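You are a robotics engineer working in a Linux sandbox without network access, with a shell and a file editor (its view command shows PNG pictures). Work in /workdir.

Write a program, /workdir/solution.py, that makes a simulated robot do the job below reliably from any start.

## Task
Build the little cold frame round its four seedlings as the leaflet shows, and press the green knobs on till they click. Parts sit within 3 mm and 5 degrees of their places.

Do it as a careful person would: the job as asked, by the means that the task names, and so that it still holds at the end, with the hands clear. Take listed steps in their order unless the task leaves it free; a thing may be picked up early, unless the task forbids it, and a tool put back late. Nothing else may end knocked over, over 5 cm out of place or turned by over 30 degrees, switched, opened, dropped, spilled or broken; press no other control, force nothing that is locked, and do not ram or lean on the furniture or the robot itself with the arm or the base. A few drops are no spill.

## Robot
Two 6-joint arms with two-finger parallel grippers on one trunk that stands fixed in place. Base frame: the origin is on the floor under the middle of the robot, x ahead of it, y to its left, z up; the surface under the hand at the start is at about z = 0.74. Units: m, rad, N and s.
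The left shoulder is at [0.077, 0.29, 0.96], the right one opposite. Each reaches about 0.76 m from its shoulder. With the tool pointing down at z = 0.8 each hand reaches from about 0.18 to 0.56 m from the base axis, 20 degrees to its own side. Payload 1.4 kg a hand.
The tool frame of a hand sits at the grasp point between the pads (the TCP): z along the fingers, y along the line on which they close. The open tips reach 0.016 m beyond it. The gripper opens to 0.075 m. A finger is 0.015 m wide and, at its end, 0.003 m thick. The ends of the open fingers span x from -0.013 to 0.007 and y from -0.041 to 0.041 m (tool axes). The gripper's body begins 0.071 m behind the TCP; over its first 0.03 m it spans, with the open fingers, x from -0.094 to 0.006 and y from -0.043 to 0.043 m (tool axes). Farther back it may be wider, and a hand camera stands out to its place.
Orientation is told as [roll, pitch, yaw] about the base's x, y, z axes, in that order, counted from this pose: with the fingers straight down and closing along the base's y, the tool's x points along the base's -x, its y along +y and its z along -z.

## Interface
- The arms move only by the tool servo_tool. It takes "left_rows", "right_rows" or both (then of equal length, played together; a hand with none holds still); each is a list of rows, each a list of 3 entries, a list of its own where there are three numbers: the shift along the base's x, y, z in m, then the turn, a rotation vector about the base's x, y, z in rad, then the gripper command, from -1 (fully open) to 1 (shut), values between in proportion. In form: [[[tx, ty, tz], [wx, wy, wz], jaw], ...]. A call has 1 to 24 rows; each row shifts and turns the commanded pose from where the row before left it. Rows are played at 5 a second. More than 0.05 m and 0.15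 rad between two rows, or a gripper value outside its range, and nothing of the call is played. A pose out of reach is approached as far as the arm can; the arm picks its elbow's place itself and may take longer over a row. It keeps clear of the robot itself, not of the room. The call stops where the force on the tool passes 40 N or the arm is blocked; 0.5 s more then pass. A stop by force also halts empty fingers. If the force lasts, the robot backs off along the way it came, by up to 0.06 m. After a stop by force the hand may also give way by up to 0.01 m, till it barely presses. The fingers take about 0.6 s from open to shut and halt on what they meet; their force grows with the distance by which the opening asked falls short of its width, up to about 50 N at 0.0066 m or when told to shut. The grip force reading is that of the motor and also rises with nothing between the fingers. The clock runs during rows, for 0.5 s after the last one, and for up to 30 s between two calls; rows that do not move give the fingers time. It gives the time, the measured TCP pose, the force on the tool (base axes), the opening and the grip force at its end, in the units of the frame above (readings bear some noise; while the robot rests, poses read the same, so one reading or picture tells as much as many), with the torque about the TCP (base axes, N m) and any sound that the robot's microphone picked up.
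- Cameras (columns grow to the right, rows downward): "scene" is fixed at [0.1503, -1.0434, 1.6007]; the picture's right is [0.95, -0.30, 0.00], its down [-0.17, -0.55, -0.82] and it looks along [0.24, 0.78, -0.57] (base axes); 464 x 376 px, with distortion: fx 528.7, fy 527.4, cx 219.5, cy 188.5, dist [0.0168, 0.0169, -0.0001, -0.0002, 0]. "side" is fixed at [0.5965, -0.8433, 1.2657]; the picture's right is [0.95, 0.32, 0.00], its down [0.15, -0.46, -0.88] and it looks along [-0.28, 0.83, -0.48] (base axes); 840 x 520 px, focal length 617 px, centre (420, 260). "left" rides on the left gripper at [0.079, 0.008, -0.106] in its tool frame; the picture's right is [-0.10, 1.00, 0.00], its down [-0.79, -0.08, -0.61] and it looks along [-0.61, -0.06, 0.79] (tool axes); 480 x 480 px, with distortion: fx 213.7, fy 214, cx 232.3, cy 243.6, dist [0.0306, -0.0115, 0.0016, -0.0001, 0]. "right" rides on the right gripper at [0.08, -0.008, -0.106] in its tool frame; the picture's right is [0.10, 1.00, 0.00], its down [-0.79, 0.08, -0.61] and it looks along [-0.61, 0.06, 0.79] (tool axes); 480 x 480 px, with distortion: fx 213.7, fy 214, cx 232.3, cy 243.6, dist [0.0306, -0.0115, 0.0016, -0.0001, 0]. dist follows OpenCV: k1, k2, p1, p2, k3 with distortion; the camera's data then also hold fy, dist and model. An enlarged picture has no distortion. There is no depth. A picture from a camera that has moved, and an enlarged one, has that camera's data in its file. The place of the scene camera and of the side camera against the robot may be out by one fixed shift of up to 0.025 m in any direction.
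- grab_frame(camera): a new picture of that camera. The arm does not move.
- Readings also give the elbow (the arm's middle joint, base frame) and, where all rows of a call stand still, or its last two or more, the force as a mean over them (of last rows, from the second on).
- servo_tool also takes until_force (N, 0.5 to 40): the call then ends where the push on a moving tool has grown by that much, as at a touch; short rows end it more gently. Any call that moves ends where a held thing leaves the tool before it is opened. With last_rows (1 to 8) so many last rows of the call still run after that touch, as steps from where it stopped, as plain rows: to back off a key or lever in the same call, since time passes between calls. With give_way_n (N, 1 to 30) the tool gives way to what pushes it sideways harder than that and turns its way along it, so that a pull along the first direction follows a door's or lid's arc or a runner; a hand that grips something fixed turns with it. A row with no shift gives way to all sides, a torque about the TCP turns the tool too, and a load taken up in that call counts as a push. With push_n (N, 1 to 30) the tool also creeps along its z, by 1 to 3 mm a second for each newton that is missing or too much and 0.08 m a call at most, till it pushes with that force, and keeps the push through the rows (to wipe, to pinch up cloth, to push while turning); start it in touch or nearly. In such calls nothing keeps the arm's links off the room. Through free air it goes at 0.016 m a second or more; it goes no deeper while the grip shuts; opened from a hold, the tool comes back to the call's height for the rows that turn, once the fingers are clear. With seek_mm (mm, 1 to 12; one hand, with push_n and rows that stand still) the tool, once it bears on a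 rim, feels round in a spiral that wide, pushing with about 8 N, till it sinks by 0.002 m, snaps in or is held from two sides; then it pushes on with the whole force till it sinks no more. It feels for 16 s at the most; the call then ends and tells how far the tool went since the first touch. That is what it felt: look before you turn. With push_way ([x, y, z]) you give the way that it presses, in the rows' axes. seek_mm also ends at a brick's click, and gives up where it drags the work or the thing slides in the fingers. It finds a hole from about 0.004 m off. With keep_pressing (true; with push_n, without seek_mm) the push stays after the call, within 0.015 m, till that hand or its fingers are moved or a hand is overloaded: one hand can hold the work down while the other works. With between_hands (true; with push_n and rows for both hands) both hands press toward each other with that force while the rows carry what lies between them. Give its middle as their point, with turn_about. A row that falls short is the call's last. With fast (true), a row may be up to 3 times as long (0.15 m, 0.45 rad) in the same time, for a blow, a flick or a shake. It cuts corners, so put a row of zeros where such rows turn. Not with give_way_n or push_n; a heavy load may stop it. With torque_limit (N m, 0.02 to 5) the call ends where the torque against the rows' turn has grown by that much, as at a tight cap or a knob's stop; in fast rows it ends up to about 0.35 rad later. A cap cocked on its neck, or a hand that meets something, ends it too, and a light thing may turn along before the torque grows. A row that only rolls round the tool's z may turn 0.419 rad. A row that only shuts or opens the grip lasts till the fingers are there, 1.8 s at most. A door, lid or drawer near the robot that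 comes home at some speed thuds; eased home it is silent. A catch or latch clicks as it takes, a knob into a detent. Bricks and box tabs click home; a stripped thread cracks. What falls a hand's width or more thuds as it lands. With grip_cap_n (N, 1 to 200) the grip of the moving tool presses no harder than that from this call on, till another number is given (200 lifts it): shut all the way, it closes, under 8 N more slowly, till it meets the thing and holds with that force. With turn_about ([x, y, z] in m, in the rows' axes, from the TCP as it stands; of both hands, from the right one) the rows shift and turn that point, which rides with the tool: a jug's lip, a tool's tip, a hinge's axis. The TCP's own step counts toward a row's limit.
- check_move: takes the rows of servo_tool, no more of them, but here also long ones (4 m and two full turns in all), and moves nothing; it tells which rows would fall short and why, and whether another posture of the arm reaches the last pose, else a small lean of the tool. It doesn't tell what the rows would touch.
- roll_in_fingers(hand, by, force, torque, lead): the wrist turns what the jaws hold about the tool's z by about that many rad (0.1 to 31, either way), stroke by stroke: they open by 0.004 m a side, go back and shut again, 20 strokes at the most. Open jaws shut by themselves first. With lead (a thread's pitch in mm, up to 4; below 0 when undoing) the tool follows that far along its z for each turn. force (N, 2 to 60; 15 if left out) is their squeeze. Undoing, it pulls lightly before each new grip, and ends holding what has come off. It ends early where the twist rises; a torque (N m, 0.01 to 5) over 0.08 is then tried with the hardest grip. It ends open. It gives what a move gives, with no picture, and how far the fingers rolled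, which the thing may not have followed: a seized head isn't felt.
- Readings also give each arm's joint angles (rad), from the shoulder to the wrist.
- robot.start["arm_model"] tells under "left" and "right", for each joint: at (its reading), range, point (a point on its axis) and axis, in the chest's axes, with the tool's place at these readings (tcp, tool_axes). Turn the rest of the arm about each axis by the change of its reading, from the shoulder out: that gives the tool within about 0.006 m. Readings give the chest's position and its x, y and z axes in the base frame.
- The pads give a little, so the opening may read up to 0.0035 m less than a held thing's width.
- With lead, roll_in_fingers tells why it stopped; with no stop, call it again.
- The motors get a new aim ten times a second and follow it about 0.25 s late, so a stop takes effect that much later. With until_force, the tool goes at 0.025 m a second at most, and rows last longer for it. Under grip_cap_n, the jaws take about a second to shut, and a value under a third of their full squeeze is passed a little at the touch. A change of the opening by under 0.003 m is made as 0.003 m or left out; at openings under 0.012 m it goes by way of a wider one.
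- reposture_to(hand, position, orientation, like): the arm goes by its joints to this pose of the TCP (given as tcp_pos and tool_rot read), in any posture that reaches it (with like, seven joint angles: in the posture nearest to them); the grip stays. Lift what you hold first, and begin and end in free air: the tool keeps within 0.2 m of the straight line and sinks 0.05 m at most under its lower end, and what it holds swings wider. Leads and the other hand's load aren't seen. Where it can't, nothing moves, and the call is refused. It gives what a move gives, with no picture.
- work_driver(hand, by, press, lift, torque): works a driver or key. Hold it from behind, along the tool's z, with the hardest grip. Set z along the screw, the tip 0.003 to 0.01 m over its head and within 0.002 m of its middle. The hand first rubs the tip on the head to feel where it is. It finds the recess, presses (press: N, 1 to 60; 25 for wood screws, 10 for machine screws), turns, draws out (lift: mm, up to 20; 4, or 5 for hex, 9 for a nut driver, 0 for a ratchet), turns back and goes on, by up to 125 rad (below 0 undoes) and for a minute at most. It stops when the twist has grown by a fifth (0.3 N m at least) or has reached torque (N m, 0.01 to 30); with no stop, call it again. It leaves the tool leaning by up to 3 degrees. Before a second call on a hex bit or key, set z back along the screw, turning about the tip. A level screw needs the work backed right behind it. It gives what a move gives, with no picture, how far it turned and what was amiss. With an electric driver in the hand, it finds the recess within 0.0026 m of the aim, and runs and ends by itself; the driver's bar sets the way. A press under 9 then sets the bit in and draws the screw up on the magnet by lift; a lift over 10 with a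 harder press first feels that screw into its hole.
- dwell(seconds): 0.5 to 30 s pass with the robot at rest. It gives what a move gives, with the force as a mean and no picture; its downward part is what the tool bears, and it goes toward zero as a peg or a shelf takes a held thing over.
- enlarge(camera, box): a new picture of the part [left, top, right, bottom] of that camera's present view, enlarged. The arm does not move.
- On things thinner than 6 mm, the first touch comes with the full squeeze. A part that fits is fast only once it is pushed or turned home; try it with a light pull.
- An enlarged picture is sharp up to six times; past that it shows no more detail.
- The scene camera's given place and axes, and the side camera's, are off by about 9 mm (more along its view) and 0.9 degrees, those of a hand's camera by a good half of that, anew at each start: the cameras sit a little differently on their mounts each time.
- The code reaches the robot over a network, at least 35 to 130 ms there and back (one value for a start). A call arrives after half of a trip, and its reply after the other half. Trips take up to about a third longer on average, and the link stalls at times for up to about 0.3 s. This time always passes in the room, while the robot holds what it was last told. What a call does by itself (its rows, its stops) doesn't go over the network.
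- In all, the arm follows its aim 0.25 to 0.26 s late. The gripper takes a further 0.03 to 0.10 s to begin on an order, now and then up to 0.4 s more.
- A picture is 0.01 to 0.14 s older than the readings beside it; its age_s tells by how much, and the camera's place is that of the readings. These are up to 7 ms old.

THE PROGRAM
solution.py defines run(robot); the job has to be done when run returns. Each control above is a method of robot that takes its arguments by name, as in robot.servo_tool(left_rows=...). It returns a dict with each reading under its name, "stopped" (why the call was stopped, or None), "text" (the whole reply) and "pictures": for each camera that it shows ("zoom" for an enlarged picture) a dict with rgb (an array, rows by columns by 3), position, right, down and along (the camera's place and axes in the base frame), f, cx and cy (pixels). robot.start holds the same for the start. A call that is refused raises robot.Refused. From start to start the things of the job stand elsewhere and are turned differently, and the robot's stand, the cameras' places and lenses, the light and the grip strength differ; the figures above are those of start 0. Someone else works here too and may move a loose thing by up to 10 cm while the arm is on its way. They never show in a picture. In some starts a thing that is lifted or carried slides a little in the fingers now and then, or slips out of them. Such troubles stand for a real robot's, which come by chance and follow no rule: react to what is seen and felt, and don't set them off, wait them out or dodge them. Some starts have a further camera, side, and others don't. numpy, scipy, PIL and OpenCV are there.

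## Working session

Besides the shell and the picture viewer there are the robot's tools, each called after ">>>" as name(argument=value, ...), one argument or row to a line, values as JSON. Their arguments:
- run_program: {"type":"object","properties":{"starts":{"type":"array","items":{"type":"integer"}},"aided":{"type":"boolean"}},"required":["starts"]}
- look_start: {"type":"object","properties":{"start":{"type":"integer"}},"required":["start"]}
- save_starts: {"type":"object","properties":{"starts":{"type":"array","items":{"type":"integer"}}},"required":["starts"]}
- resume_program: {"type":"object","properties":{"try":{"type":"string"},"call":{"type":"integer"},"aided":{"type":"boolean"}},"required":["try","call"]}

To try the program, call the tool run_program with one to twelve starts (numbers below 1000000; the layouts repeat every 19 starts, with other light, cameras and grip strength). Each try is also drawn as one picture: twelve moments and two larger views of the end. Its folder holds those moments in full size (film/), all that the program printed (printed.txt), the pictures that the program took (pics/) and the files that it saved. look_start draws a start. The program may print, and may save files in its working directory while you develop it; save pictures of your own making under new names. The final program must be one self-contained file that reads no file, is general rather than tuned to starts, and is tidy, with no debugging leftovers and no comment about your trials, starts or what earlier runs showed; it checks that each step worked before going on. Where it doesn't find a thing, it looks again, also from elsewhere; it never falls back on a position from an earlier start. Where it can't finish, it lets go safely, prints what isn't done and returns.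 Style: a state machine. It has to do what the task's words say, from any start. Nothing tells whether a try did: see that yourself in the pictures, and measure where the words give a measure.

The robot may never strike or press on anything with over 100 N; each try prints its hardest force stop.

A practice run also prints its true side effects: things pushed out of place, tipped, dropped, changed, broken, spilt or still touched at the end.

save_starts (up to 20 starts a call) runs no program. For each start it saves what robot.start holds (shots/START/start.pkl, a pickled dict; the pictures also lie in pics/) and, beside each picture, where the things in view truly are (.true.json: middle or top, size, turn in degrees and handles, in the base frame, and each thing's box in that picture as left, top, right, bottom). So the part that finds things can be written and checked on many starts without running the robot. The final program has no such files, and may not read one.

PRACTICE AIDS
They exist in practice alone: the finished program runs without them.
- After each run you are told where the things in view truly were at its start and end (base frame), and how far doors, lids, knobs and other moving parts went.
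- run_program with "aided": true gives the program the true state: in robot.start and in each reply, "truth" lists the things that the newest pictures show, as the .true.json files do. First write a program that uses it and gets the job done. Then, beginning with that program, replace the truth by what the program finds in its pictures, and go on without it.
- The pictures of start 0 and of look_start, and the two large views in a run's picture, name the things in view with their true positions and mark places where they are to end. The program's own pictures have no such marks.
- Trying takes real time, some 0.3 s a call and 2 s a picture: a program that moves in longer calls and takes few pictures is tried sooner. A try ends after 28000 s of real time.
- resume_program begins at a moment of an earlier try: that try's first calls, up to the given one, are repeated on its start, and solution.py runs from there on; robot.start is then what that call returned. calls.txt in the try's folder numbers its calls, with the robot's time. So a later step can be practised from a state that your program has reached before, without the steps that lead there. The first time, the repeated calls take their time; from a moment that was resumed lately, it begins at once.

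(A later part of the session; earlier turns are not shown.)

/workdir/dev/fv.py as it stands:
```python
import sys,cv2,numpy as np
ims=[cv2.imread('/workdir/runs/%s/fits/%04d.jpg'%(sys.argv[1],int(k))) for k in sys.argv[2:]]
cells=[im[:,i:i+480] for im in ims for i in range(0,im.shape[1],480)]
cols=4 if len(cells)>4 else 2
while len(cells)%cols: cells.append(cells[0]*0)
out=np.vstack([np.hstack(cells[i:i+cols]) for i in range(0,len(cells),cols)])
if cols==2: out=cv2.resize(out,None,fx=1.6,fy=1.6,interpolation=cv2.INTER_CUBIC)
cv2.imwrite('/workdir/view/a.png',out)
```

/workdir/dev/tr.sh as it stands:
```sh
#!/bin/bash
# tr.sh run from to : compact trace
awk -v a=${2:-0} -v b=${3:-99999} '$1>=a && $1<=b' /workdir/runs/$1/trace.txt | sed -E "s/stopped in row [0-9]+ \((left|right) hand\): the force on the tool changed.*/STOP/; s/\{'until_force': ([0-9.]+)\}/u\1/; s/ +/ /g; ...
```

>>> run_program(
  starts=[2,7,0,4],
)

```text
start 2: the program ran to its end; ended at 630 s after 560 calls; force stops 0; side effects: none; picture: runs/015_start2/film.png
truly, at the start (base frame, m): frame base middle [0.355, 0.015, 0.751], turned -91.0 degrees; potted seedling middle [0.616, -0.165, 0.776], turned 34.0 degrees; potted seedling middle [0.415, -0.152, 0.776], turned 13.0 degrees; potted seedling middle [0.361, -0.423, 0.776], turned 114.0 degrees; potted seedling middle [0.385, -0.286, 0.776], turned -63.0 degrees; corner post middle [0.496, -0.118, 0.814], turned 179.0 degrees; corner post middle [0.495, -0.174, 0.814], turned 89.0 degrees; corner post middle [0.494, -0.23, 0.814], turned 179.0 degrees; corner post middle [0.494, -0.286, 0.814], turned 89.0 degrees; short pane middle [0.426, 0.301, 0.791], turned -73.0 degrees; short pane middle [0.465, 0.312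, 0.791], turned -73.0 degrees; long pane middle [0.503, 0.324, 0.791], turned -73.0 degrees; long pane middle [0.541, 0.335, 0.791], turned -73.0 degrees; top frame middle [0.275, 0.298, 0.748], turned -89.0 degrees; frame lid middle [0.277, -0.185, 0.755], turned -91.0 degrees; frame lid middle [0.283, -0.312, 0.755], turned -97.0 degrees
truly, at the end (base frame, m): frame base middle [0.354, 0.015, 0.751], turned -91.0 degrees; potted seedling middle [0.382, -0.028, 0.788], turned 63.0 degrees; potted seedling middle [0.324, -0.027, 0.788], turned -18.0 degrees; potted seedling middle [0.324, 0.057, 0.788], turned -111.0 degrees; potted seedling middle [0.384, 0.057, 0.788], turned -62.0 degrees; corner post middle [0.421, 0.109, 0.814], turned 179.0 degrees; corner post middle [0.288, -0.079, 0.814], turned -1.0 degrees; corner post middle [0.29, 0.111, 0.814], turned -91.0 degrees; corner post middle [0.418, -0.081, 0.814], turned 87.0 degrees; short pane middle [0.353, -0.08, 0.807], turned -1.0 degrees; short pane middle [0.355, 0.11, 0.807], turned -1.0 degrees; long pane middle [0.42, 0.014, 0.807], turned -91.0 degrees; long pane middle [0.29, 0.016, 0.807], turned -91.0 degrees; top frame middle [0.354, 0.015, 0.862], turned -91.0 degrees; frame lid middle [0.277, -0.185, 0.755], turned -91.0 degrees; frame lid middle [0.283, -0.312, 0.755], turned -97.0 degrees
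560 grasp trouble: the knob is not where it should be
Stopped: the knob is not where it should be.
done {'pot': 4, 'post': 4, 'short pane': 2, 'long pane': 2, 'frame': 1, 'knob': 0, 'lid': 0} real 860 cpu 74

start 7: the program ran to its end; ended at 617 s after 502 calls; force stops 0; side effects: frame pane is still touched; picture: runs/015_start7/film.png
truly, at the start (base frame, m): frame base middle [0.357, 0.051, 0.751], turned -84.0 degrees; potted seedling middle [0.224, -0.137, 0.776], turned 93.0 degrees; potted seedling middle [0.662, -0.294, 0.776], turned -33.0 degrees; potted seedling middle [0.393, -0.26, 0.776], turned -38.0 degrees; potted seedling middle [0.35, -0.405, 0.776], turned 34.0 degrees; corner post middle [0.502, -0.137, 0.814], turned 177.0 degrees; corner post middle [0.499, -0.193, 0.814], turned 87.0 degrees; corner post middle [0.496, -0.249, 0.814], turned 177.0 degrees; corner post middle [0.494, -0.305, 0.814], turned 87.0 degrees; short pane middle [0.434, 0.313, 0.791], turned -95.0 degrees; short pane middle [0.474, 0.31, 0.791], turned -95.0 degrees; long pane middle [0.514, 0.306, 0.791], turned -95.0 degrees; long pane middle [0.554, 0.303, 0.791], turned -95.0 degrees; top frame middle [0.298, 0.351, 0.748], turned -96.0 degrees; frame lid middle [0.363, -0.15, 0.755], turned -53.0 degrees; frame lid middle [0.261, -0.294, 0.755], turned -109.0 degrees
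truly, at the end (base frame, m): frame base middle [0.357, 0.051, 0.751], turned -84.0 degrees; potted seedling middle [0.383, 0.097, 0.788], turned -51.0 degrees; potted seedling middle [0.323, 0.091, 0.788], turned -26.0 degrees; potted seedling middle [0.33, 0.006, 0.788], turned -80.0 degrees; potted seedling middle [0.392, 0.013, 0.788], turned 25.0 degrees; corner post middle [0.431, -0.037, 0.814], turned 96.0 degrees; corner post middle [0.301, -0.049, 0.814], turned 3.0 degrees; corner post middle [0.283, 0.139, 0.814], turned -84.0 degrees; corner post middle [0.412, 0.152, 0.814], turned -175.0 degrees; short pane middle [0.367, -0.043, 0.807], turned -174.0 degrees; short pane middle [0.348, 0.146, 0.807], turned -174.0 degrees; long pane middle [0.421, 0.057, 0.807], turned 96.0 degrees; long pane middle [0.291, 0.059, 0.905], turned 95.0 degrees; top frame middle [0.298, 0.351, 0.748], turned -96.0 degrees; frame lid middle [0.363, -0.15, 0.755], turned -53.0 degrees; frame lid middle [0.261, -0.294, 0.755], turned -109.0 degrees
502 insert trouble: the long pane does not go in
Stopped: the long pane does not go in.
done {'pot': 4, 'post': 4, 'short pane': 2, 'long pane': 1, 'frame': 0, 'knob': 0, 'lid': 0} real 892 cpu 55

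start 0: the program ran to its end; ended at 603 s after 521 calls; force stops 0; side effects: frame knob is still touched; picture: runs/015_start0/film.png
truly, at the start (base frame, m): frame base middle [0.434, 0.069, 0.751], turned -81.0 degrees; potted seedling middle [0.565, -0.408, 0.776], turned 4.0 degrees; potted seedling middle [0.555, -0.266, 0.776], turned 143.0 degrees; potted seedling middle [0.723, -0.251, 0.776], turned -22.0 degrees; potted seedling middle [0.365, -0.383, 0.776], turned 34.0 degrees; corner post middle [0.425, -0.125, 0.814], turned -166.0 degrees; corner post middle [0.438, -0.179, 0.814], turned 104.0 degrees; corner post middle [0.452, -0.234, 0.814], turned -166.0 degrees; corner post middle [0.466, -0.288, 0.814], turned 104.0 degrees; short pane middle [0.516, 0.361, 0.791], turned -91.0 degrees; short pane middle [0.556, 0.36, 0.791], turned -91.0 degrees; long pane middle [0.596, 0.36, 0.791], turned -91.0 degrees; long pane middle [0.636, 0.359, 0.791], turned -91.0 degrees; top frame middle [0.354, 0.36, 0.748], turned -88.0 degrees; frame lid middle [0.301, -0.135, 0.755], turned -85.0 degrees; frame lid middle [0.317, -0.232, 0.755], turned -85.0 degrees
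truly, at the end (base frame, m): frame base middle [0.434, 0.069, 0.751], turned -81.0 degrees; potted seedling middle [0.459, 0.115, 0.788], turned 42.0 degrees; potted seedling middle [0.398, 0.106, 0.788], turned -88.0 degrees; potted seedling middle [0.413, 0.022, 0.788], turned 16.0 degrees; potted seedling middle [0.472, 0.033, 0.788], turned 42.0 degrees; corner post middle [0.483, 0.173, 0.814], turned -170.0 degrees; corner post middle [0.386, -0.036, 0.814], turned 9.0 degrees; corner post middle [0.354, 0.152, 0.814], turned -81.0 degrees; corner post middle [0.514, -0.014, 0.814], turned 100.0 degrees; short pane middle [0.449, -0.025, 0.807], turned -170.0 degrees; short pane middle [0.418, 0.162, 0.807], turned -171.0 degrees; long pane middle [0.37, 0.057, 0.807], turned 99.0 degrees; long pane middle [0.498, 0.079, 0.807], turned 99.0 degrees; top frame middle [0.434, 0.068, 0.862], turned -80.0 degrees; frame lid middle [0.301, -0.135, 0.755], turned -85.0 degrees; frame lid middle [0.317, -0.232, 0.755], turned -85.0 degrees
521 carry trouble: the knob can not be brought to its place as it is held
Stopped: the knob can not be brought to its place as it is held.
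done {'pot': 4, 'post': 4, 'short pane': 2, 'long pane': 2, 'frame': 1, 'knob': 0, 'lid': 0} real 749 cpu 60

start 4: the program ran to its end; ended at 432 s after 375 calls; force stops 0; side effects: none; picture: runs/015_start4/film.png
truly, at the start (base frame, m): frame base middle [0.495, -0.064, 0.751], turned 170.0 degrees; potted seedling middle [0.29, -0.175, 0.776], turned 77.0 degrees; potted seedling middle [0.412, -0.44, 0.776], turned 84.0 degrees; potted seedling middle [0.589, -0.512, 0.776], turned 102.0 degrees; potted seedling middle [0.471, -0.286, 0.776], turned -92.0 degrees; corner post middle [0.54, -0.211, 0.814], turned 180.0 degrees; corner post middle [0.54, -0.267, 0.814], turned 90.0 degrees; corner post middle [0.54, -0.323, 0.814], turned 180.0 degrees; corner post middle [0.54, -0.379, 0.814], turned 90.0 degrees; short pane middle [0.492, 0.261, 0.791], turned -87.0 degrees; short pane middle [0.532, 0.263, 0.791], turned -87.0 degrees; long pane middle [0.572, 0.265, 0.791], turned -87.0 degrees; long pane middle [0.612, 0.267, 0.791], turned -87.0 degrees; top frame middle [0.374, 0.246, 0.748], turned -89.0 degrees; frame lid middle [0.363, -0.278, 0.755], turned -64.0 degrees; frame lid middle [0.315, -0.446, 0.755], turned -8.0 degrees
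truly, at the end (base frame, m): frame base middle [0.462, -0.065, 0.751], turned 169.0 degrees; potted seedling middle [0.498, -0.102, 0.788], turned -8.0 degrees; potted seedling middle [0.51, -0.042, 0.788], turned 179.0 degrees; potted seedling middle [0.417, -0.087, 0.788], turned 152.0 degrees; potted seedling middle [0.428, -0.027, 0.788], turned -57.0 degrees; corner post middle [0.568, -0.02, 0.814], turned 169.0 degrees; corner post middle [0.356, -0.111, 0.814], turned -10.0 degrees; corner post middle [0.381, 0.017, 0.814], turned -101.0 degrees; corner post middle [0.543, -0.147, 0.814], turned 79.0 degrees; short pane middle [0.368, -0.046, 0.807], turned -101.0 degrees; short pane middle [0.536, 0.26, 0.791], turned -65.0 degrees; long pane middle [0.571, 0.276, 0.791], turned -65.0 degrees; long pane middle [0.607, 0.293, 0.791], turned -65.0 degrees; top frame middle [0.374, 0.246, 0.748], turned -89.0 degrees; frame lid middle [0.363, -0.278, 0.755], turned -64.0 degrees; frame lid middle [0.315, -0.446, 0.755], turned -8.0 degrees
375 grasp trouble: the short pane is not where it should be
Stopped: the short pane is not where it should be.
done {'pot': 4, 'post': 4, 'short pane': 0, 'long pane': 0, 'frame': 0, 'knob': 0, 'lid': 0} real 505 cpu 41
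```

```bash
cd /workdir; dev/tr.sh 015_start2 515 | grep -v "rows u1"; dev/tr.sh 015_start0 508 | grep -v "rows u1"; python dev/fv.py 015_start0 $(dev/tr.sh 015_start0 485 | awk '$2=="fit"{print $3}' | tail -8)
```

```text
515 STATE verify
517 fit 140 measure long pane [0.53 0.79 0.62 0.71 0.77 0.65] hand 1.5/0.4 hand 0.3/0.1 base 0.8/0.0 long 0.9/0.5
517 off [0.72 0.48 0.31] [ 0.1 -0.36 0.3 ] miss 1.3
517 STATE choose
517 STATE grasp left frame [271.78 299.29 740. ] tilt 0
519 fit 141 sight frame [0.93] frame 1.3/0.2 hand 0.9/0.1
521 fit 142 sight frame [0.93] frame 0.2/0.1 hand 0.7/0.2
522 l 1 rows {'grip_cap_n': 200} z 758.2 F [2.3, 1.0, 5.5] w 25.3 g 56.8 
523 STATE carry
524 fit 143 carry frame [0.91] frame 0.8/0.2
526 STATE insert
528 fit 144 measure frame [0.83 0.75 0.58 0.56 0.79 0.52] hand 0.8/0.1 hand 1.8/0.2 base 1.3/0.2 frame 0.1/0.0
528 off [-2.47 1.11 39.33] [-0.61 -0.45 -0.2 ] miss 3.2
534 fit 145 measure frame [0.82 0.76 0.54 0.62 0.75 0.5 ] hand 2.0/0.3 hand 0.8/0.1 base 0.9/0.1 frame 0.0/0.0
534 off [ 3.08 0.08 30.23] [ 0.17 -0.28 0.19] miss 3.5
540 fit 146 measure frame [0.79 0.75 0.54 0.63 0.74 0.48] hand 2.1/0.4 hand 0.6/0.1 base 0.5/0.0 frame 0.0/0.1
540 off [ 0.42 -0.2 31.49] [ 0.14 -0.07 -0.11] miss 0.7
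541 l 2 rows u8 z 874.6 F [2.1, -0.8, 2.8] w 25.3 g 56.5 STOP
543 fit 147 measure frame [0.84 0.78 0.56 0.71 0.85 0.5 ] hand 1.0/0.2 hand 0.4/0.1 base 0.4/0.0 frame 0.1/0.2
543 off [-0.32 -0.14 0.68] [ 0.01 -0.09 -0.2 ] miss 0.8
543 STATE release
545 STATE verify
547 fit 148 measure frame [0.87 0.78 0.56 0.7 0.82 0.5 ] hand 0.9/0.3 hand 0.3/0.1 base 0.2/0.1 frame 0.7/0.2
547 off [-0.22 -0.08 0.64] [ 0.01 -0.15 -0.13] miss 0.5
547 STATE choose
547 STATE grasp left knob [442.01 176.15 740. ] tilt 40
549 fit 149 sight knob [0.48] knob 12.5/0.2 hand 5.5/0.5
554 fit 150 sight knob [0.33] knob 1.2/0.0 hand 0.7/0.1
559 fit 151 sight knob [0.41] knob 1.9/0.0 hand 1.0/0.0
560 l 1 rows {'grip_cap_n': 200} z 764.8 F [0.8, 0.3, -0.2] w 0.0 g 39.2 
560 TROUBLE the knob is not where it should be
560 STATE give_up
508 fit 139 measure frame [0.89 0.78 0.7 0.78 0.86 0.77] hand 0.4/0.2 hand 0.3/0.1 base 0.5/0.0 frame 0.6/0.2
508 off [ 0.57 -0.19 -0.08] [-0.13 0.08 0.08] miss 0.8
508 STATE choose
508 STATE grasp left knob [271.83 160.31 740. ] tilt 0
510 fit 140 sight knob [0.32] knob 2.8/0.1 hand 2.9/0.4
515 fit 141 sight knob [0.33] knob 1.1/0.0 hand 2.7/0.7
518 fit 142 sight knob [0.39] knob 0.8/0.1 hand 2.5/0.8
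519 l 1 rows {'grip_cap_n': 200} z 764.0 F [-0.2, 0.3, 0.3] w 20.0 g 50.3 
520 STATE carry
521 fit 143 carry knob [0.52] knob 4.1/5.2
521 TROUBLE the knob can not be brought to its place as it is held
521 STATE give_up
```

View /workdir/view/a.png

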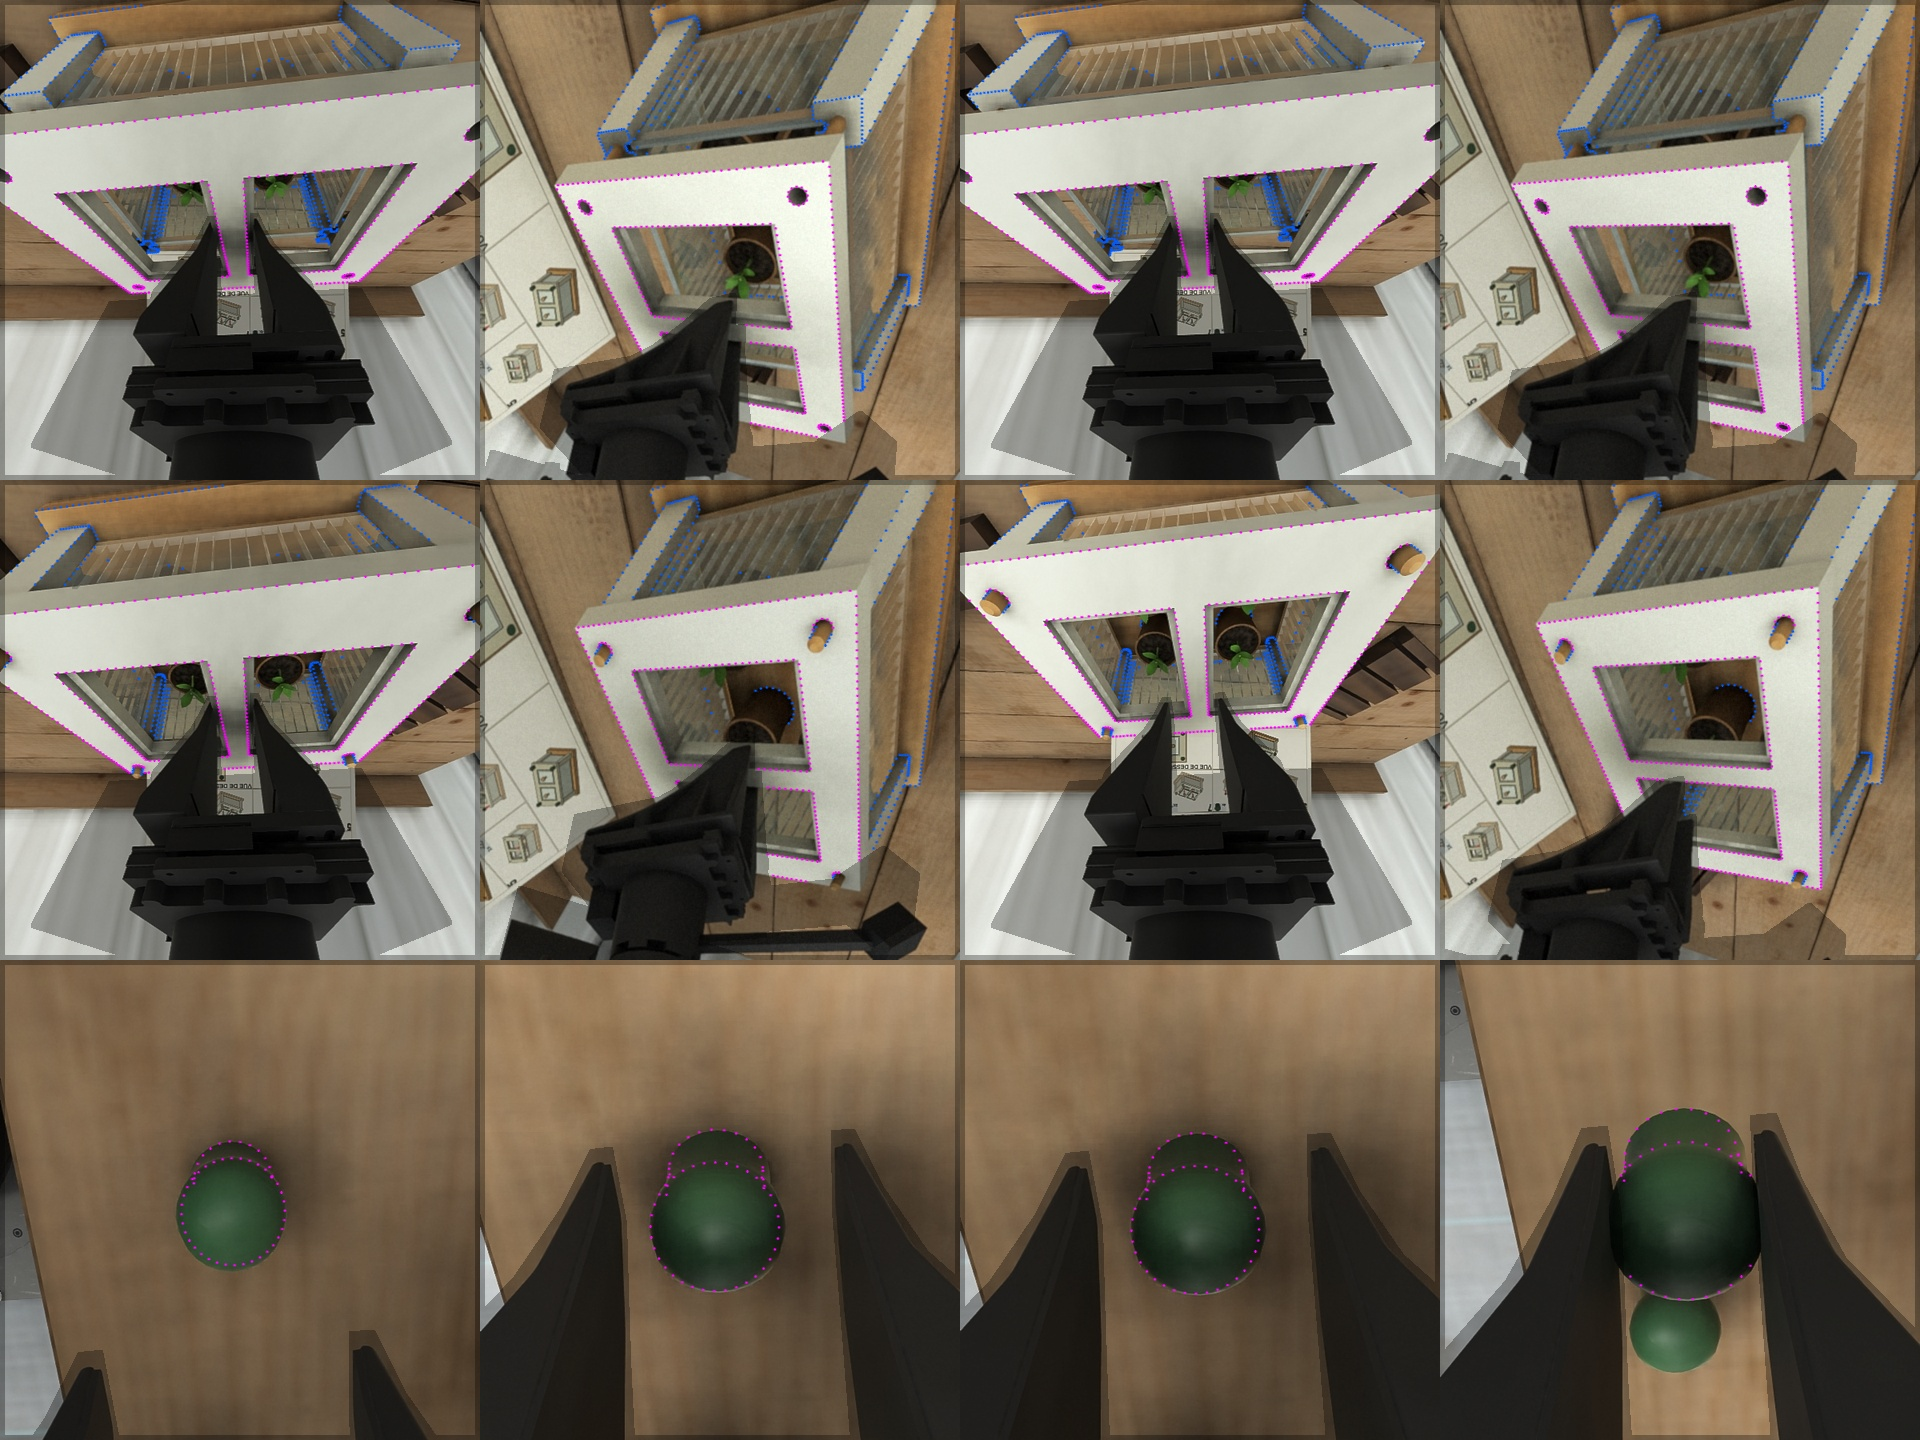

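```bash
cd /workdir; wc -l src/*.py dev/*.py; cat src/a_geometry.py src/b_shapes.py
```

```text
    91 src/a_geometry.py
   279 src/b_shapes.py
   203 src/c_vision.py
   290 src/d_arm.py
   230 src/e_bench.py
   254 src/f_plan.py
   273 src/g_job.py
    18 dev/a1.py
    30 dev/a2.py
     4 dev/build.py
     6 dev/ed.py
     8 dev/fv.py
    45 dev/kin.py
     7 dev/m1.py
    11 dev/m2.py
    33 dev/m3.py
    40 dev/m4.py
    19 dev/m5.py
    25 dev/m6.py
    10 dev/m_base.py
    21 dev/m_cal.py
     8 dev/m_col.py
    28 dev/m_err.py
    31 dev/m_err2.py
    21 dev/m_fing.py
    31 dev/m_fr.py
    19 dev/m_leaf.py
    26 dev/m_post.py
    19 dev/m_pot.py
    34 dev/m_rest.py
    13 dev/m_tip.py
    14 dev/mont.py
    56 dev/pfit.py
    52 dev/probe.py
    57 dev/probe2.py
   146 dev/suffix.py
    28 dev/t_base.py
    12 dev/t_plan.py
    76 dev/trk0.py
    10 dev/truth.py
    32 dev/util.py
    13 dev/world.py
    29 dev/x_fine.py
    28 dev/x_rep.py
    37 dev/x_survey.py
  2717 total
import collections
import itertools

import cv2
import numpy as np
from scipy.optimize import least_squares
from scipy.sparse.csgraph import dijkstra
from scipy.spatial import ConvexHull
from scipy.spatial.transform import Rotation

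# ----------------------------------------------------------------------------
# Poses: 4 x 4 matrices, single or stacked. Lengths are in metres.
# ----------------------------------------------------------------------------

MM = 0.001
DEG = np.pi / 180
TABLE = 0.74


def shift(x=0.0, y=0.0, z=0.0):
    offset = np.stack(np.broadcast_arrays(x, y, z), -1)
    pose = np.tile(np.eye(4), offset.shape[:-1] + (1, 1))
    pose[..., :3, 3] = offset
    return pose


def turn(axis, angle):
    i, j = {'x': (1, 2), 'y': (2, 0), 'z': (0, 1)}[axis]
    pose = np.tile(np.eye(4), np.shape(angle) + (1, 1))
    pose[..., i, i] = pose[..., j, j] = np.cos(angle)
    pose[..., j, i] = np.sin(angle)
    pose[..., i, j] = -np.sin(angle)
    return pose


def twist(step):
    """The pose that six numbers give: a shift and a rotation vector."""
    step = np.array(step, float)
    pose = shift(step[..., 0], step[..., 1], step[..., 2])
    pose[..., :3, :3] = Rotation.from_rotvec(step[..., 3:]).as_matrix()
    return pose


def untwist(pose):
    return np.concatenate([pose[..., :3, 3], Rotation.from_matrix(pose[..., :3, :3]).as_rotvec()], -1)


def inverse(pose):
    return np.linalg.inv(pose)


def carry(pose, points):
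    return points @ np.swapaxes(pose[..., :3, :3], -1, -2) + pose[..., None, :3, 3]


def step_between(start, end):
    """Shift and rotation vector, both in the world's axes, from one pose to another."""
    step = untwist(end @ inverse(start))
    step[..., :3] = end[..., :3, 3] - start[..., :3, 3]
    return step


def stepped(pose, step):
    moved = twist(step)
    moved[..., :3, :3] = moved[..., :3, :3] @ pose[..., :3, :3]
    moved[..., :3, 3] += pose[..., :3, 3]
    return moved


def norm(vectors):
    return np.linalg.norm(vectors, axis=-1)


def unit(vectors):
    return vectors / (norm(vectors)[..., None] + 1e-12)


def heading(pose):
    return np.arctan2(pose[..., 1, 0], pose[..., 0, 0])


def lean(pose):
    return np.arccos(np.clip(pose[..., 2, 2], -1, 1))


def upright(pose, height):
    return shift(pose[0, 3], pose[1, 3], height) @ turn('z', heading(pose))


def grid(*axes):
    return np.array(list(itertools.product(*axes)), float)
from a_geometry import *

# ----------------------------------------------------------------------------
# Shapes. They are written down in millimetres.
# ----------------------------------------------------------------------------

ANY, PINE, PALE, GREEN, BLACK = (0, 0, 0), (1, 1, 0), (0, 0, 1), (-1, 0, 0), (-1, -1, -1)


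def block(x, y, z):
    """Corners of a box; each argument is a half size or a range."""
    return grid(*[(-a, a) if np.isscalar(a) else a for a in (x, y, z)])


def ring(radius, z, x=0.0, y=0.0, count=12):
    angle = np.arange(count) * 2 * np.pi / count
    return np.stack([x + radius * np.cos(angle), y + radius * np.sin(angle), z + 0 * angle], 1)


def drum(*profile, x=0.0):
    return np.vstack([ring(radius, z, x) for z, radius in profile])


def oblong(half_x, half_y, z, x=0.0, y=0.0):
    return np.array([(x + a * half_x, y + b * half_y, z) for a, b in ((-1, -1), (1, -1), (1, 1), (-1, 1))])


def line(start, end, tint=ANY, spacing=4.0):
    """Edge samples: place, direction, and the colour that grows toward the left of the edge."""
    start, end = np.array(start, float), np.array(end, float)
    length = norm(end - start)
    count = max(1, round(length / spacing))
    along = 0.5 + ((np.arange(count) + 0.5) / count - 0.5) * max(0.0, 1 - 1 / length)
    places = (start + along[:, None] * (end - start)) * MM
    return np.hstack([places, np.tile(np.r_[unit(end - start), tint], (count, 1))])


def outline(corners, tint=ANY, spacing=4.0):
    return np.vstack([line(a, b, tint, spacing) for a, b in zip(corners, np.roll(corners, -1, 0))])


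def circle(radius, z, x=0.0, y=0.0, tint=ANY, count=24):
    along = np.cross((0, 0, 1), ring(1, 0, count=count))
    return np.hstack([ring(radius, z, x, y, count) * MM, along, np.tile(tint, (count, 1))])


def uprights(corners, height, spacing=4.0):
    return np.vstack([line(corner, corner + np.array([0, 0, height]), ANY, spacing) for corner in corners])


def skin(corners, spacing):
    """Points spread over the surface of a convex solid."""
    points = []
    for triangle in corners[ConvexHull(corners).simplices]:
        count = int(norm(triangle - np.roll(triangle, 1, 0)).max() / spacing * 1.5) + 1
        shares = grid(range(count + 1), range(count + 1))
        shares = shares[shares.sum(1) <= count] / count
        points.append(triangle[0] + shares @ (triangle[1:] - triangle[0]))
    points = np.vstack([corners] + points)
    kept = np.unique(np.round(points / spacing), axis=0, return_index=True)[1]
    return points[np.union1d(kept, np.arange(len(corners)))]


class Shape:
    """Convex solids for collisions and shadows, edges for fitting, colour marks for searching.

    cones: (z0, r0, z1, r1) and balls: (z, r), both on the z axis, give edges that depend on the eye.
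    marks: (colour map, weight, points); symmetry: the turn that leaves the look unchanged, 0 for any.
    """

    def __init__(self, solids, edges=(), cones=(), balls=(), marks=(), symmetry=np.pi, spacing=10.0):
        self.solids = [np.array(corners, float) * MM for corners in solids]
        faces = [np.unique(ConvexHull(corners).equations.round(6), axis=0) for corners in self.solids]
        self.planes = np.stack([np.resize(f, (max(map(len, faces)), 4)) for f in faces])
        self.skin = np.vstack([skin(corners, spacing * MM) for corners in self.solids])
        self.centre = (self.skin.min(0) + self.skin.max(0)) / 2
        self.radius = norm(self.skin - self.centre).max()
        self.edges = np.vstack([np.zeros((0, 9)), *edges])
        self.cones, self.balls = np.array(cones) * MM, np.array(balls) * MM
        self.marks = [(name, weight, np.array(points, float) * MM) for name, weight, points in marks]
        self.symmetry, self.opaque = symmetry, self

    def edges_from(self, eye):
        edges = [self.edges]
        for z0, r0, z1, r1 in self.cones:
            share, side = grid(np.linspace(0.1, 0.9, max(3, int((z1 - z0) / 0.0025))), (-1, 1)).T
            z, radius, slope = z0 + share * (z1 - z0), r0 + share * (r1 - r0), (r0 - r1) / (z1 - z0)
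            cosine = (radius + slope * (z - eye[2])) / (norm(eye[:2]) + 1e-6)
            angle = np.arctan2(eye[1], eye[0]) + side * np.arccos(cosine.clip(-1, 1))
            places = np.stack([radius * np.cos(angle), radius * np.sin(angle), z], 1)
            along = unit(np.cross(np.stack([np.cos(angle), np.sin(angle), slope + 0 * z], 1), places - eye))
            edges.append(np.hstack([places, along, 0 * along])[abs(cosine) < 0.95])
        for z, radius in self.balls:
            toward = eye - (0, 0, z)
            sine = radius / norm(toward)
            across = unit(np.cross(toward, (0.01, 0.02, 1)))
            outward = ring(1, 0, count=36) @ np.stack([across, np.cross(unit(toward), across), 0 * across])
            places = (0, 0, z) + radius * (sine * unit(toward) + np.sqrt(1 - sine ** 2) * outward)
            edges.append(np.hstack([places, np.cross(unit(toward), outward), np.tile(GREEN, (36, 1))]))
        return np.vstack(edges)

    def distance(self, points):
        """Distance of points in the shape's frame from it; too small off the corners, below 0 inside."""
        heights = points @ self.planes[..., :3].reshape(-1, 3).T + self.planes[..., 3].ravel()
        return heights.reshape(points.shape[:-1] + self.planes.shape[:2]).max(-1).min(-1)

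    def hides(self, points, eye, margin):
        """Which points the shape, grown by the margin, hides from the eye."""
        normals, offsets = self.planes[..., :3], self.planes[..., 3] - margin
        height = np.einsum('nk,spk->nsp', points, normals) + offsets
        rate = normals @ eye + offsets - height
        crossing = -height / np.where(rate == 0, 1e-12, rate)
        enter = np.where(rate < 0, crossing, 0).max(-1).clip(0, None)
        leave = np.where(rate >= 0, crossing, 1).min(-1).clip(None, 1)
        return (enter < leave).any(-1)


CORNERS = [(95, 65), (-95, 65), (-95, -65), (95, -65)]
WELLS = [(42, 30), (-42, 30), (-42, -30), (42, -30)]
POST_HOLES = [-84, -28, 28, 84]
PANE_SLOTS = [-60, -20, 20, 60]
BOARD, POST_HEIGHT, PEG_TOP, TENON, FRAME_HEIGHT, PANE_HEIGHT = 22.0, 92.0, 119.0, 15.0, 16.0, 91.0
WELL_DEPTH, SLOT_FLOOR, SLOT_TOP, LEDGE = 10.0, 6.0, 24.0, 10.3


def border(half_x, half_y, z):
    return outline(oblong(half_x, half_y, z), spacing=25)[:, :3] / MM


def base_shape():
    """The origin is in the middle of the top face."""
    edges = [outline(oblong(115, 85, 0), PINE)]
    edges += [outline(oblong(7.3, 7.3, 0, x, y)[::-1], PINE, 2.5) for x, y in CORNERS]
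    edges += [circle(19.4, 0, x, y) for x, y in WELLS]
    marks = [('pine', 1, border(105, 75, 0)), ('pine', -1, border(130, 100, 0))]
    return Shape([block(115, 85, (-BOARD, 0))], edges, marks=marks, spacing=15)


def pot_shape():
    edges = [circle(23, 46, count=36), circle(20.9, 46, count=36), circle(17, 0, count=36)]
    marks = [('leaf', 1, ring(4, 62, count=4)), ('dark', 0.5, ring(12, 41, count=6)), ('dark', 0.3, ring(8, 14, count=4))]
    solids = [drum((0, 17), (46, 23)), drum((52, 3), (62, 17), (72, 10))]
    return Shape(solids, edges, cones=[(0, 17, 46, 23)], marks=marks, symmetry=0, spacing=8)


def post_shape():
    """The origin is at the shoulder; the grooves face +x and +y."""
    section = np.array([(-11, -11), (11, -11), (11, -2.65), (6, -2.65), (6, 2.65), (11, 2.65), (11, 11),
                        (2.65, 11), (2.65, 6), (-2.65, 6), (-2.65, 11), (-11, 11)])
    foot = np.c_[section, np.zeros(12)]
    edges = [outline(foot + (0, 0, POST_HEIGHT), ANY, 2), uprights(foot[[0, 1, 2, 5, 6, 7, 10, 11]], POST_HEIGHT, 6)]
    edges += [line(foot[k], foot[(k + 1) % 12], ANY, 2) for k in (0, 1, 5, 6, 10, 11)]
    edges += [outline(oblong(7, 7, 2 - TENON), ANY, 2), uprights(oblong(7, 7, 2 - TENON), TENON - 2, 2)]
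    solids = [block(11, 11, (0, POST_HEIGHT)), block(7, 7, (2 - TENON, 0)),
              drum((POST_HEIGHT, 4), (PEG_TOP - 2, 4), (PEG_TOP, 2))]
    return Shape(solids, edges, cones=[(POST_HEIGHT, 4, PEG_TOP - 2, 4)], symmetry=2 * np.pi, spacing=7)


def pane_shape(length):
    """The origin is in the middle of the lower edge, which runs along x. Only the two strips and the ribs are opaque."""
    strips, ribs = [(3, 9), (83, 89)], np.linspace(-1, 1, round(length / 10)) * (length / 2 - 3)
    edges = [uprights(oblong(0.35, 1.7, 10, x), 72, 18) for x in ribs]
    for low, high in strips:
        for z in (low, high):
            corners = oblong(length / 2, 2.1, z)
            edges += [line(corners[k], corners[(k + 1) % 4], ANY, 1.2 if k % 2 else 6) for k in range(4)]
        edges.append(uprights(oblong(length / 2, 2.1, low), high - low, 2))
    shape = Shape([block(length / 2, 2.1, (0, PANE_HEIGHT))], edges, spacing=8)
    shape.opaque = Shape([block(length / 2, 2.1, strip) for strip in strips]
                         + [block((x - 0.35, x + 0.35), 1.7, (9, 83)) for x in ribs])
    return shape


def frame_shape():
    edges = [outline(oblong(110, 80, FRAME_HEIGHT), PALE)]
    edges += [circle(4.6, FRAME_HEIGHT, x, y, BLACK, 12) for x, y in CORNERS]
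    edges += [outline(oblong(36.5, 52, FRAME_HEIGHT, x)) for x in (-44.5, 44.5)]
    rails = [(110, (-80, -52)), (110, (52, 80)), ((-110, -81), 52), ((81, 110), 52), (8, 52)]
    solids = [block(x, y, (0, FRAME_HEIGHT)) for x, y in rails]
    solids += [block(x, y, (0, 10.3)) for x, y in [(81, (-52, -47)), (81, (47, 52)), ((-81, -76), 47), ((76, 81), 47), (13, 47)]]
    marks = [('pale', 1, np.vstack([border(100, 70, 16), grid([0], (-30, 0, 30), [16])])),
             ('pale', -0.5, border(126, 96, 8)), ('pale', -0.5, grid((-45, 45), (-20, 0, 20), [5]))]
    return Shape(solids, edges, marks=marks, spacing=12)


def knob_shape():
    marks = [('knob', 1, np.vstack([ring(4, 16, count=4), [(0, 0, 8)]])), ('knob', -1, ring(24, 14, count=8))]
    solids = [drum((0, 8), (11, 8)), drum((10, 7.5), (16.5, 10), (24, 6.5))]
    return Shape(solids, [circle(8, 0)], [(0, 8, 10, 8)], [(16.5, 10)], marks, symmetry=0, spacing=6)


def lid_shape():
    edges = [outline(oblong(35.5, 51, 4), PALE, 3), outline(oblong(29.2, 44.7, 4)[::-1], PALE, 3)]
    marks = [('pale', 1, border(31, 46.5, 4)), ('pale', -0.7, border(44, 60, 2)), ('pale', -0.3, [(0, 0, 26)])]
    solids = [block(35.5, 51, (0, 4)), drum((4, 5), (20, 5)), drum((20, 8), (25, 10), (31, 6))]
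    return Shape(solids, edges, marks=marks)


def post_rack_shape():
    """The posts stand in a row along y."""
    edges = [outline(oblong(28, 110, BOARD)), outline(oblong(28, 110, 0), BLACK)]
    marks = [('pale', 1, grid([0], POST_HOLES, (45, 75, 105))), ('dark', 0.7, border(21, 103, BOARD)),
             ('pale', -0.3, grid([0], (-120, -56, 0, 56, 120), [105]))]
    return Shape([block(28, 110, (0, BOARD))], edges, marks=marks, spacing=15)


def pane_rack_shape():
    """The slots run along x; the long panes stand toward +y."""
    edges = [outline(oblong(55, 75, SLOT_TOP)), outline(oblong(55, 75, 0), BLACK), uprights(oblong(55, 75, 0), SLOT_TOP)]
    edges += [line((-55, y + side, SLOT_TOP), (55, y + side, SLOT_TOP), ANY, 8) for y in PANE_SLOTS for side in (-2.65, 2.65)]
    panes = np.vstack([grid(np.linspace(-1, 1, 4) * (80 if y > 0 else 50), [y], (30, 90)) for y in PANE_SLOTS])
    marks = [('pale', 1, panes), ('pale', -0.7, np.vstack([border(105, 85, 90), grid((-80, 80), [-55], (30, 90))])),
             ('dark', 0.3, border(50, 70, 12))]
    return Shape([block(55, 75, (0, SLOT_TOP))], edges, marks=marks, symmetry=2 * np.pi, spacing=15)


def leaflet_shape():
    """The origin is in the middle of the lower edge; the sheet leans back toward +x."""
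    def on_sheet(points):
        return carry(turn('y', -60 * DEG), np.array(points, float))

    sheet = on_sheet(oblong(148, 208, 0, x=148))
    marks = [('pale', 1, on_sheet(grid((20, 60, 130), (-195, -100, 0, 100, 195), [0]))),
             ('pale', -0.5, grid((-25, -10), (-180, -90, 0, 90, 180), [0])),
             ('pale', -0.3, on_sheet(grid((10, 30), (-235, 235), [0])))]
    return Shape([np.vstack([sheet, oblong(90, 208, 0, x=90)])], [outline(sheet, ANY, 10)], marks=marks,
                 symmetry=2 * np.pi, spacing=60)


SHAPES = {'base': base_shape(), 'pot': pot_shape(), 'post': post_shape(), 'long pane': pane_shape(177),
          'short pane': pane_shape(117), 'frame': frame_shape(), 'knob': knob_shape(), 'lid': lid_shape(),
          'post rack': post_rack_shape(), 'pane rack': pane_rack_shape(), 'leaflet': leaflet_shape()}


class Node:
    """Has a pose, and may ride on a parent node at an offset."""

    def __init__(self, offset, parent=None):
        self.offset, self.parent = offset, parent

    @property
    def pose(self):
        return self.offset if self.parent is None else self.parent.pose @ self.offset

    def ride(self, parent):
        self.offset, self.parent = self.pose if parent is None else inverse(parent.pose) @ self.pose, parent

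    def rides_on(self, node):
        return self is node or (self.parent is not None and self.parent.rides_on(node))


class Thing(Node):
    def __init__(self, kind, offset, parent=None, shape=None):
        super().__init__(offset, parent)
        self.kind, self.shape = kind, shape or SHAPES[kind]

    def middle(self):
        return carry(self.pose, self.shape.centre[None])[0]

    def corners(self):
        return carry(self.pose, np.vstack(self.shape.solids))

    def hides(self, points, eye):
        inward = inverse(self.pose)
        return self.shape.opaque.hides(carry(inward, points), carry(inward, eye[None])[0], 0.5 * MM)


def clearance(movers, things, table=True, enough=0.04):
    """For each of the movers' stacked poses the least distance from the table and the things, exact up to enough."""
    points = np.concatenate([carry(mover.pose, mover.shape.skin) for mover in movers], -2)
    least = np.minimum(points[..., 2].min(-1) - TABLE * table, enough)
    for thing in things:
        corners = thing.corners()
        rows, columns = np.nonzero(points[..., 2] < corners[:, 2].max() + enough)
        low = points[rows, columns]
        near = ((low > corners.min(0) - enough) & (low < corners.max(0) + enough)).all(1)
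        if near.any():
            np.minimum.at(least, rows[near], thing.shape.distance(carry(inverse(thing.pose), low[near])))
    return least
```

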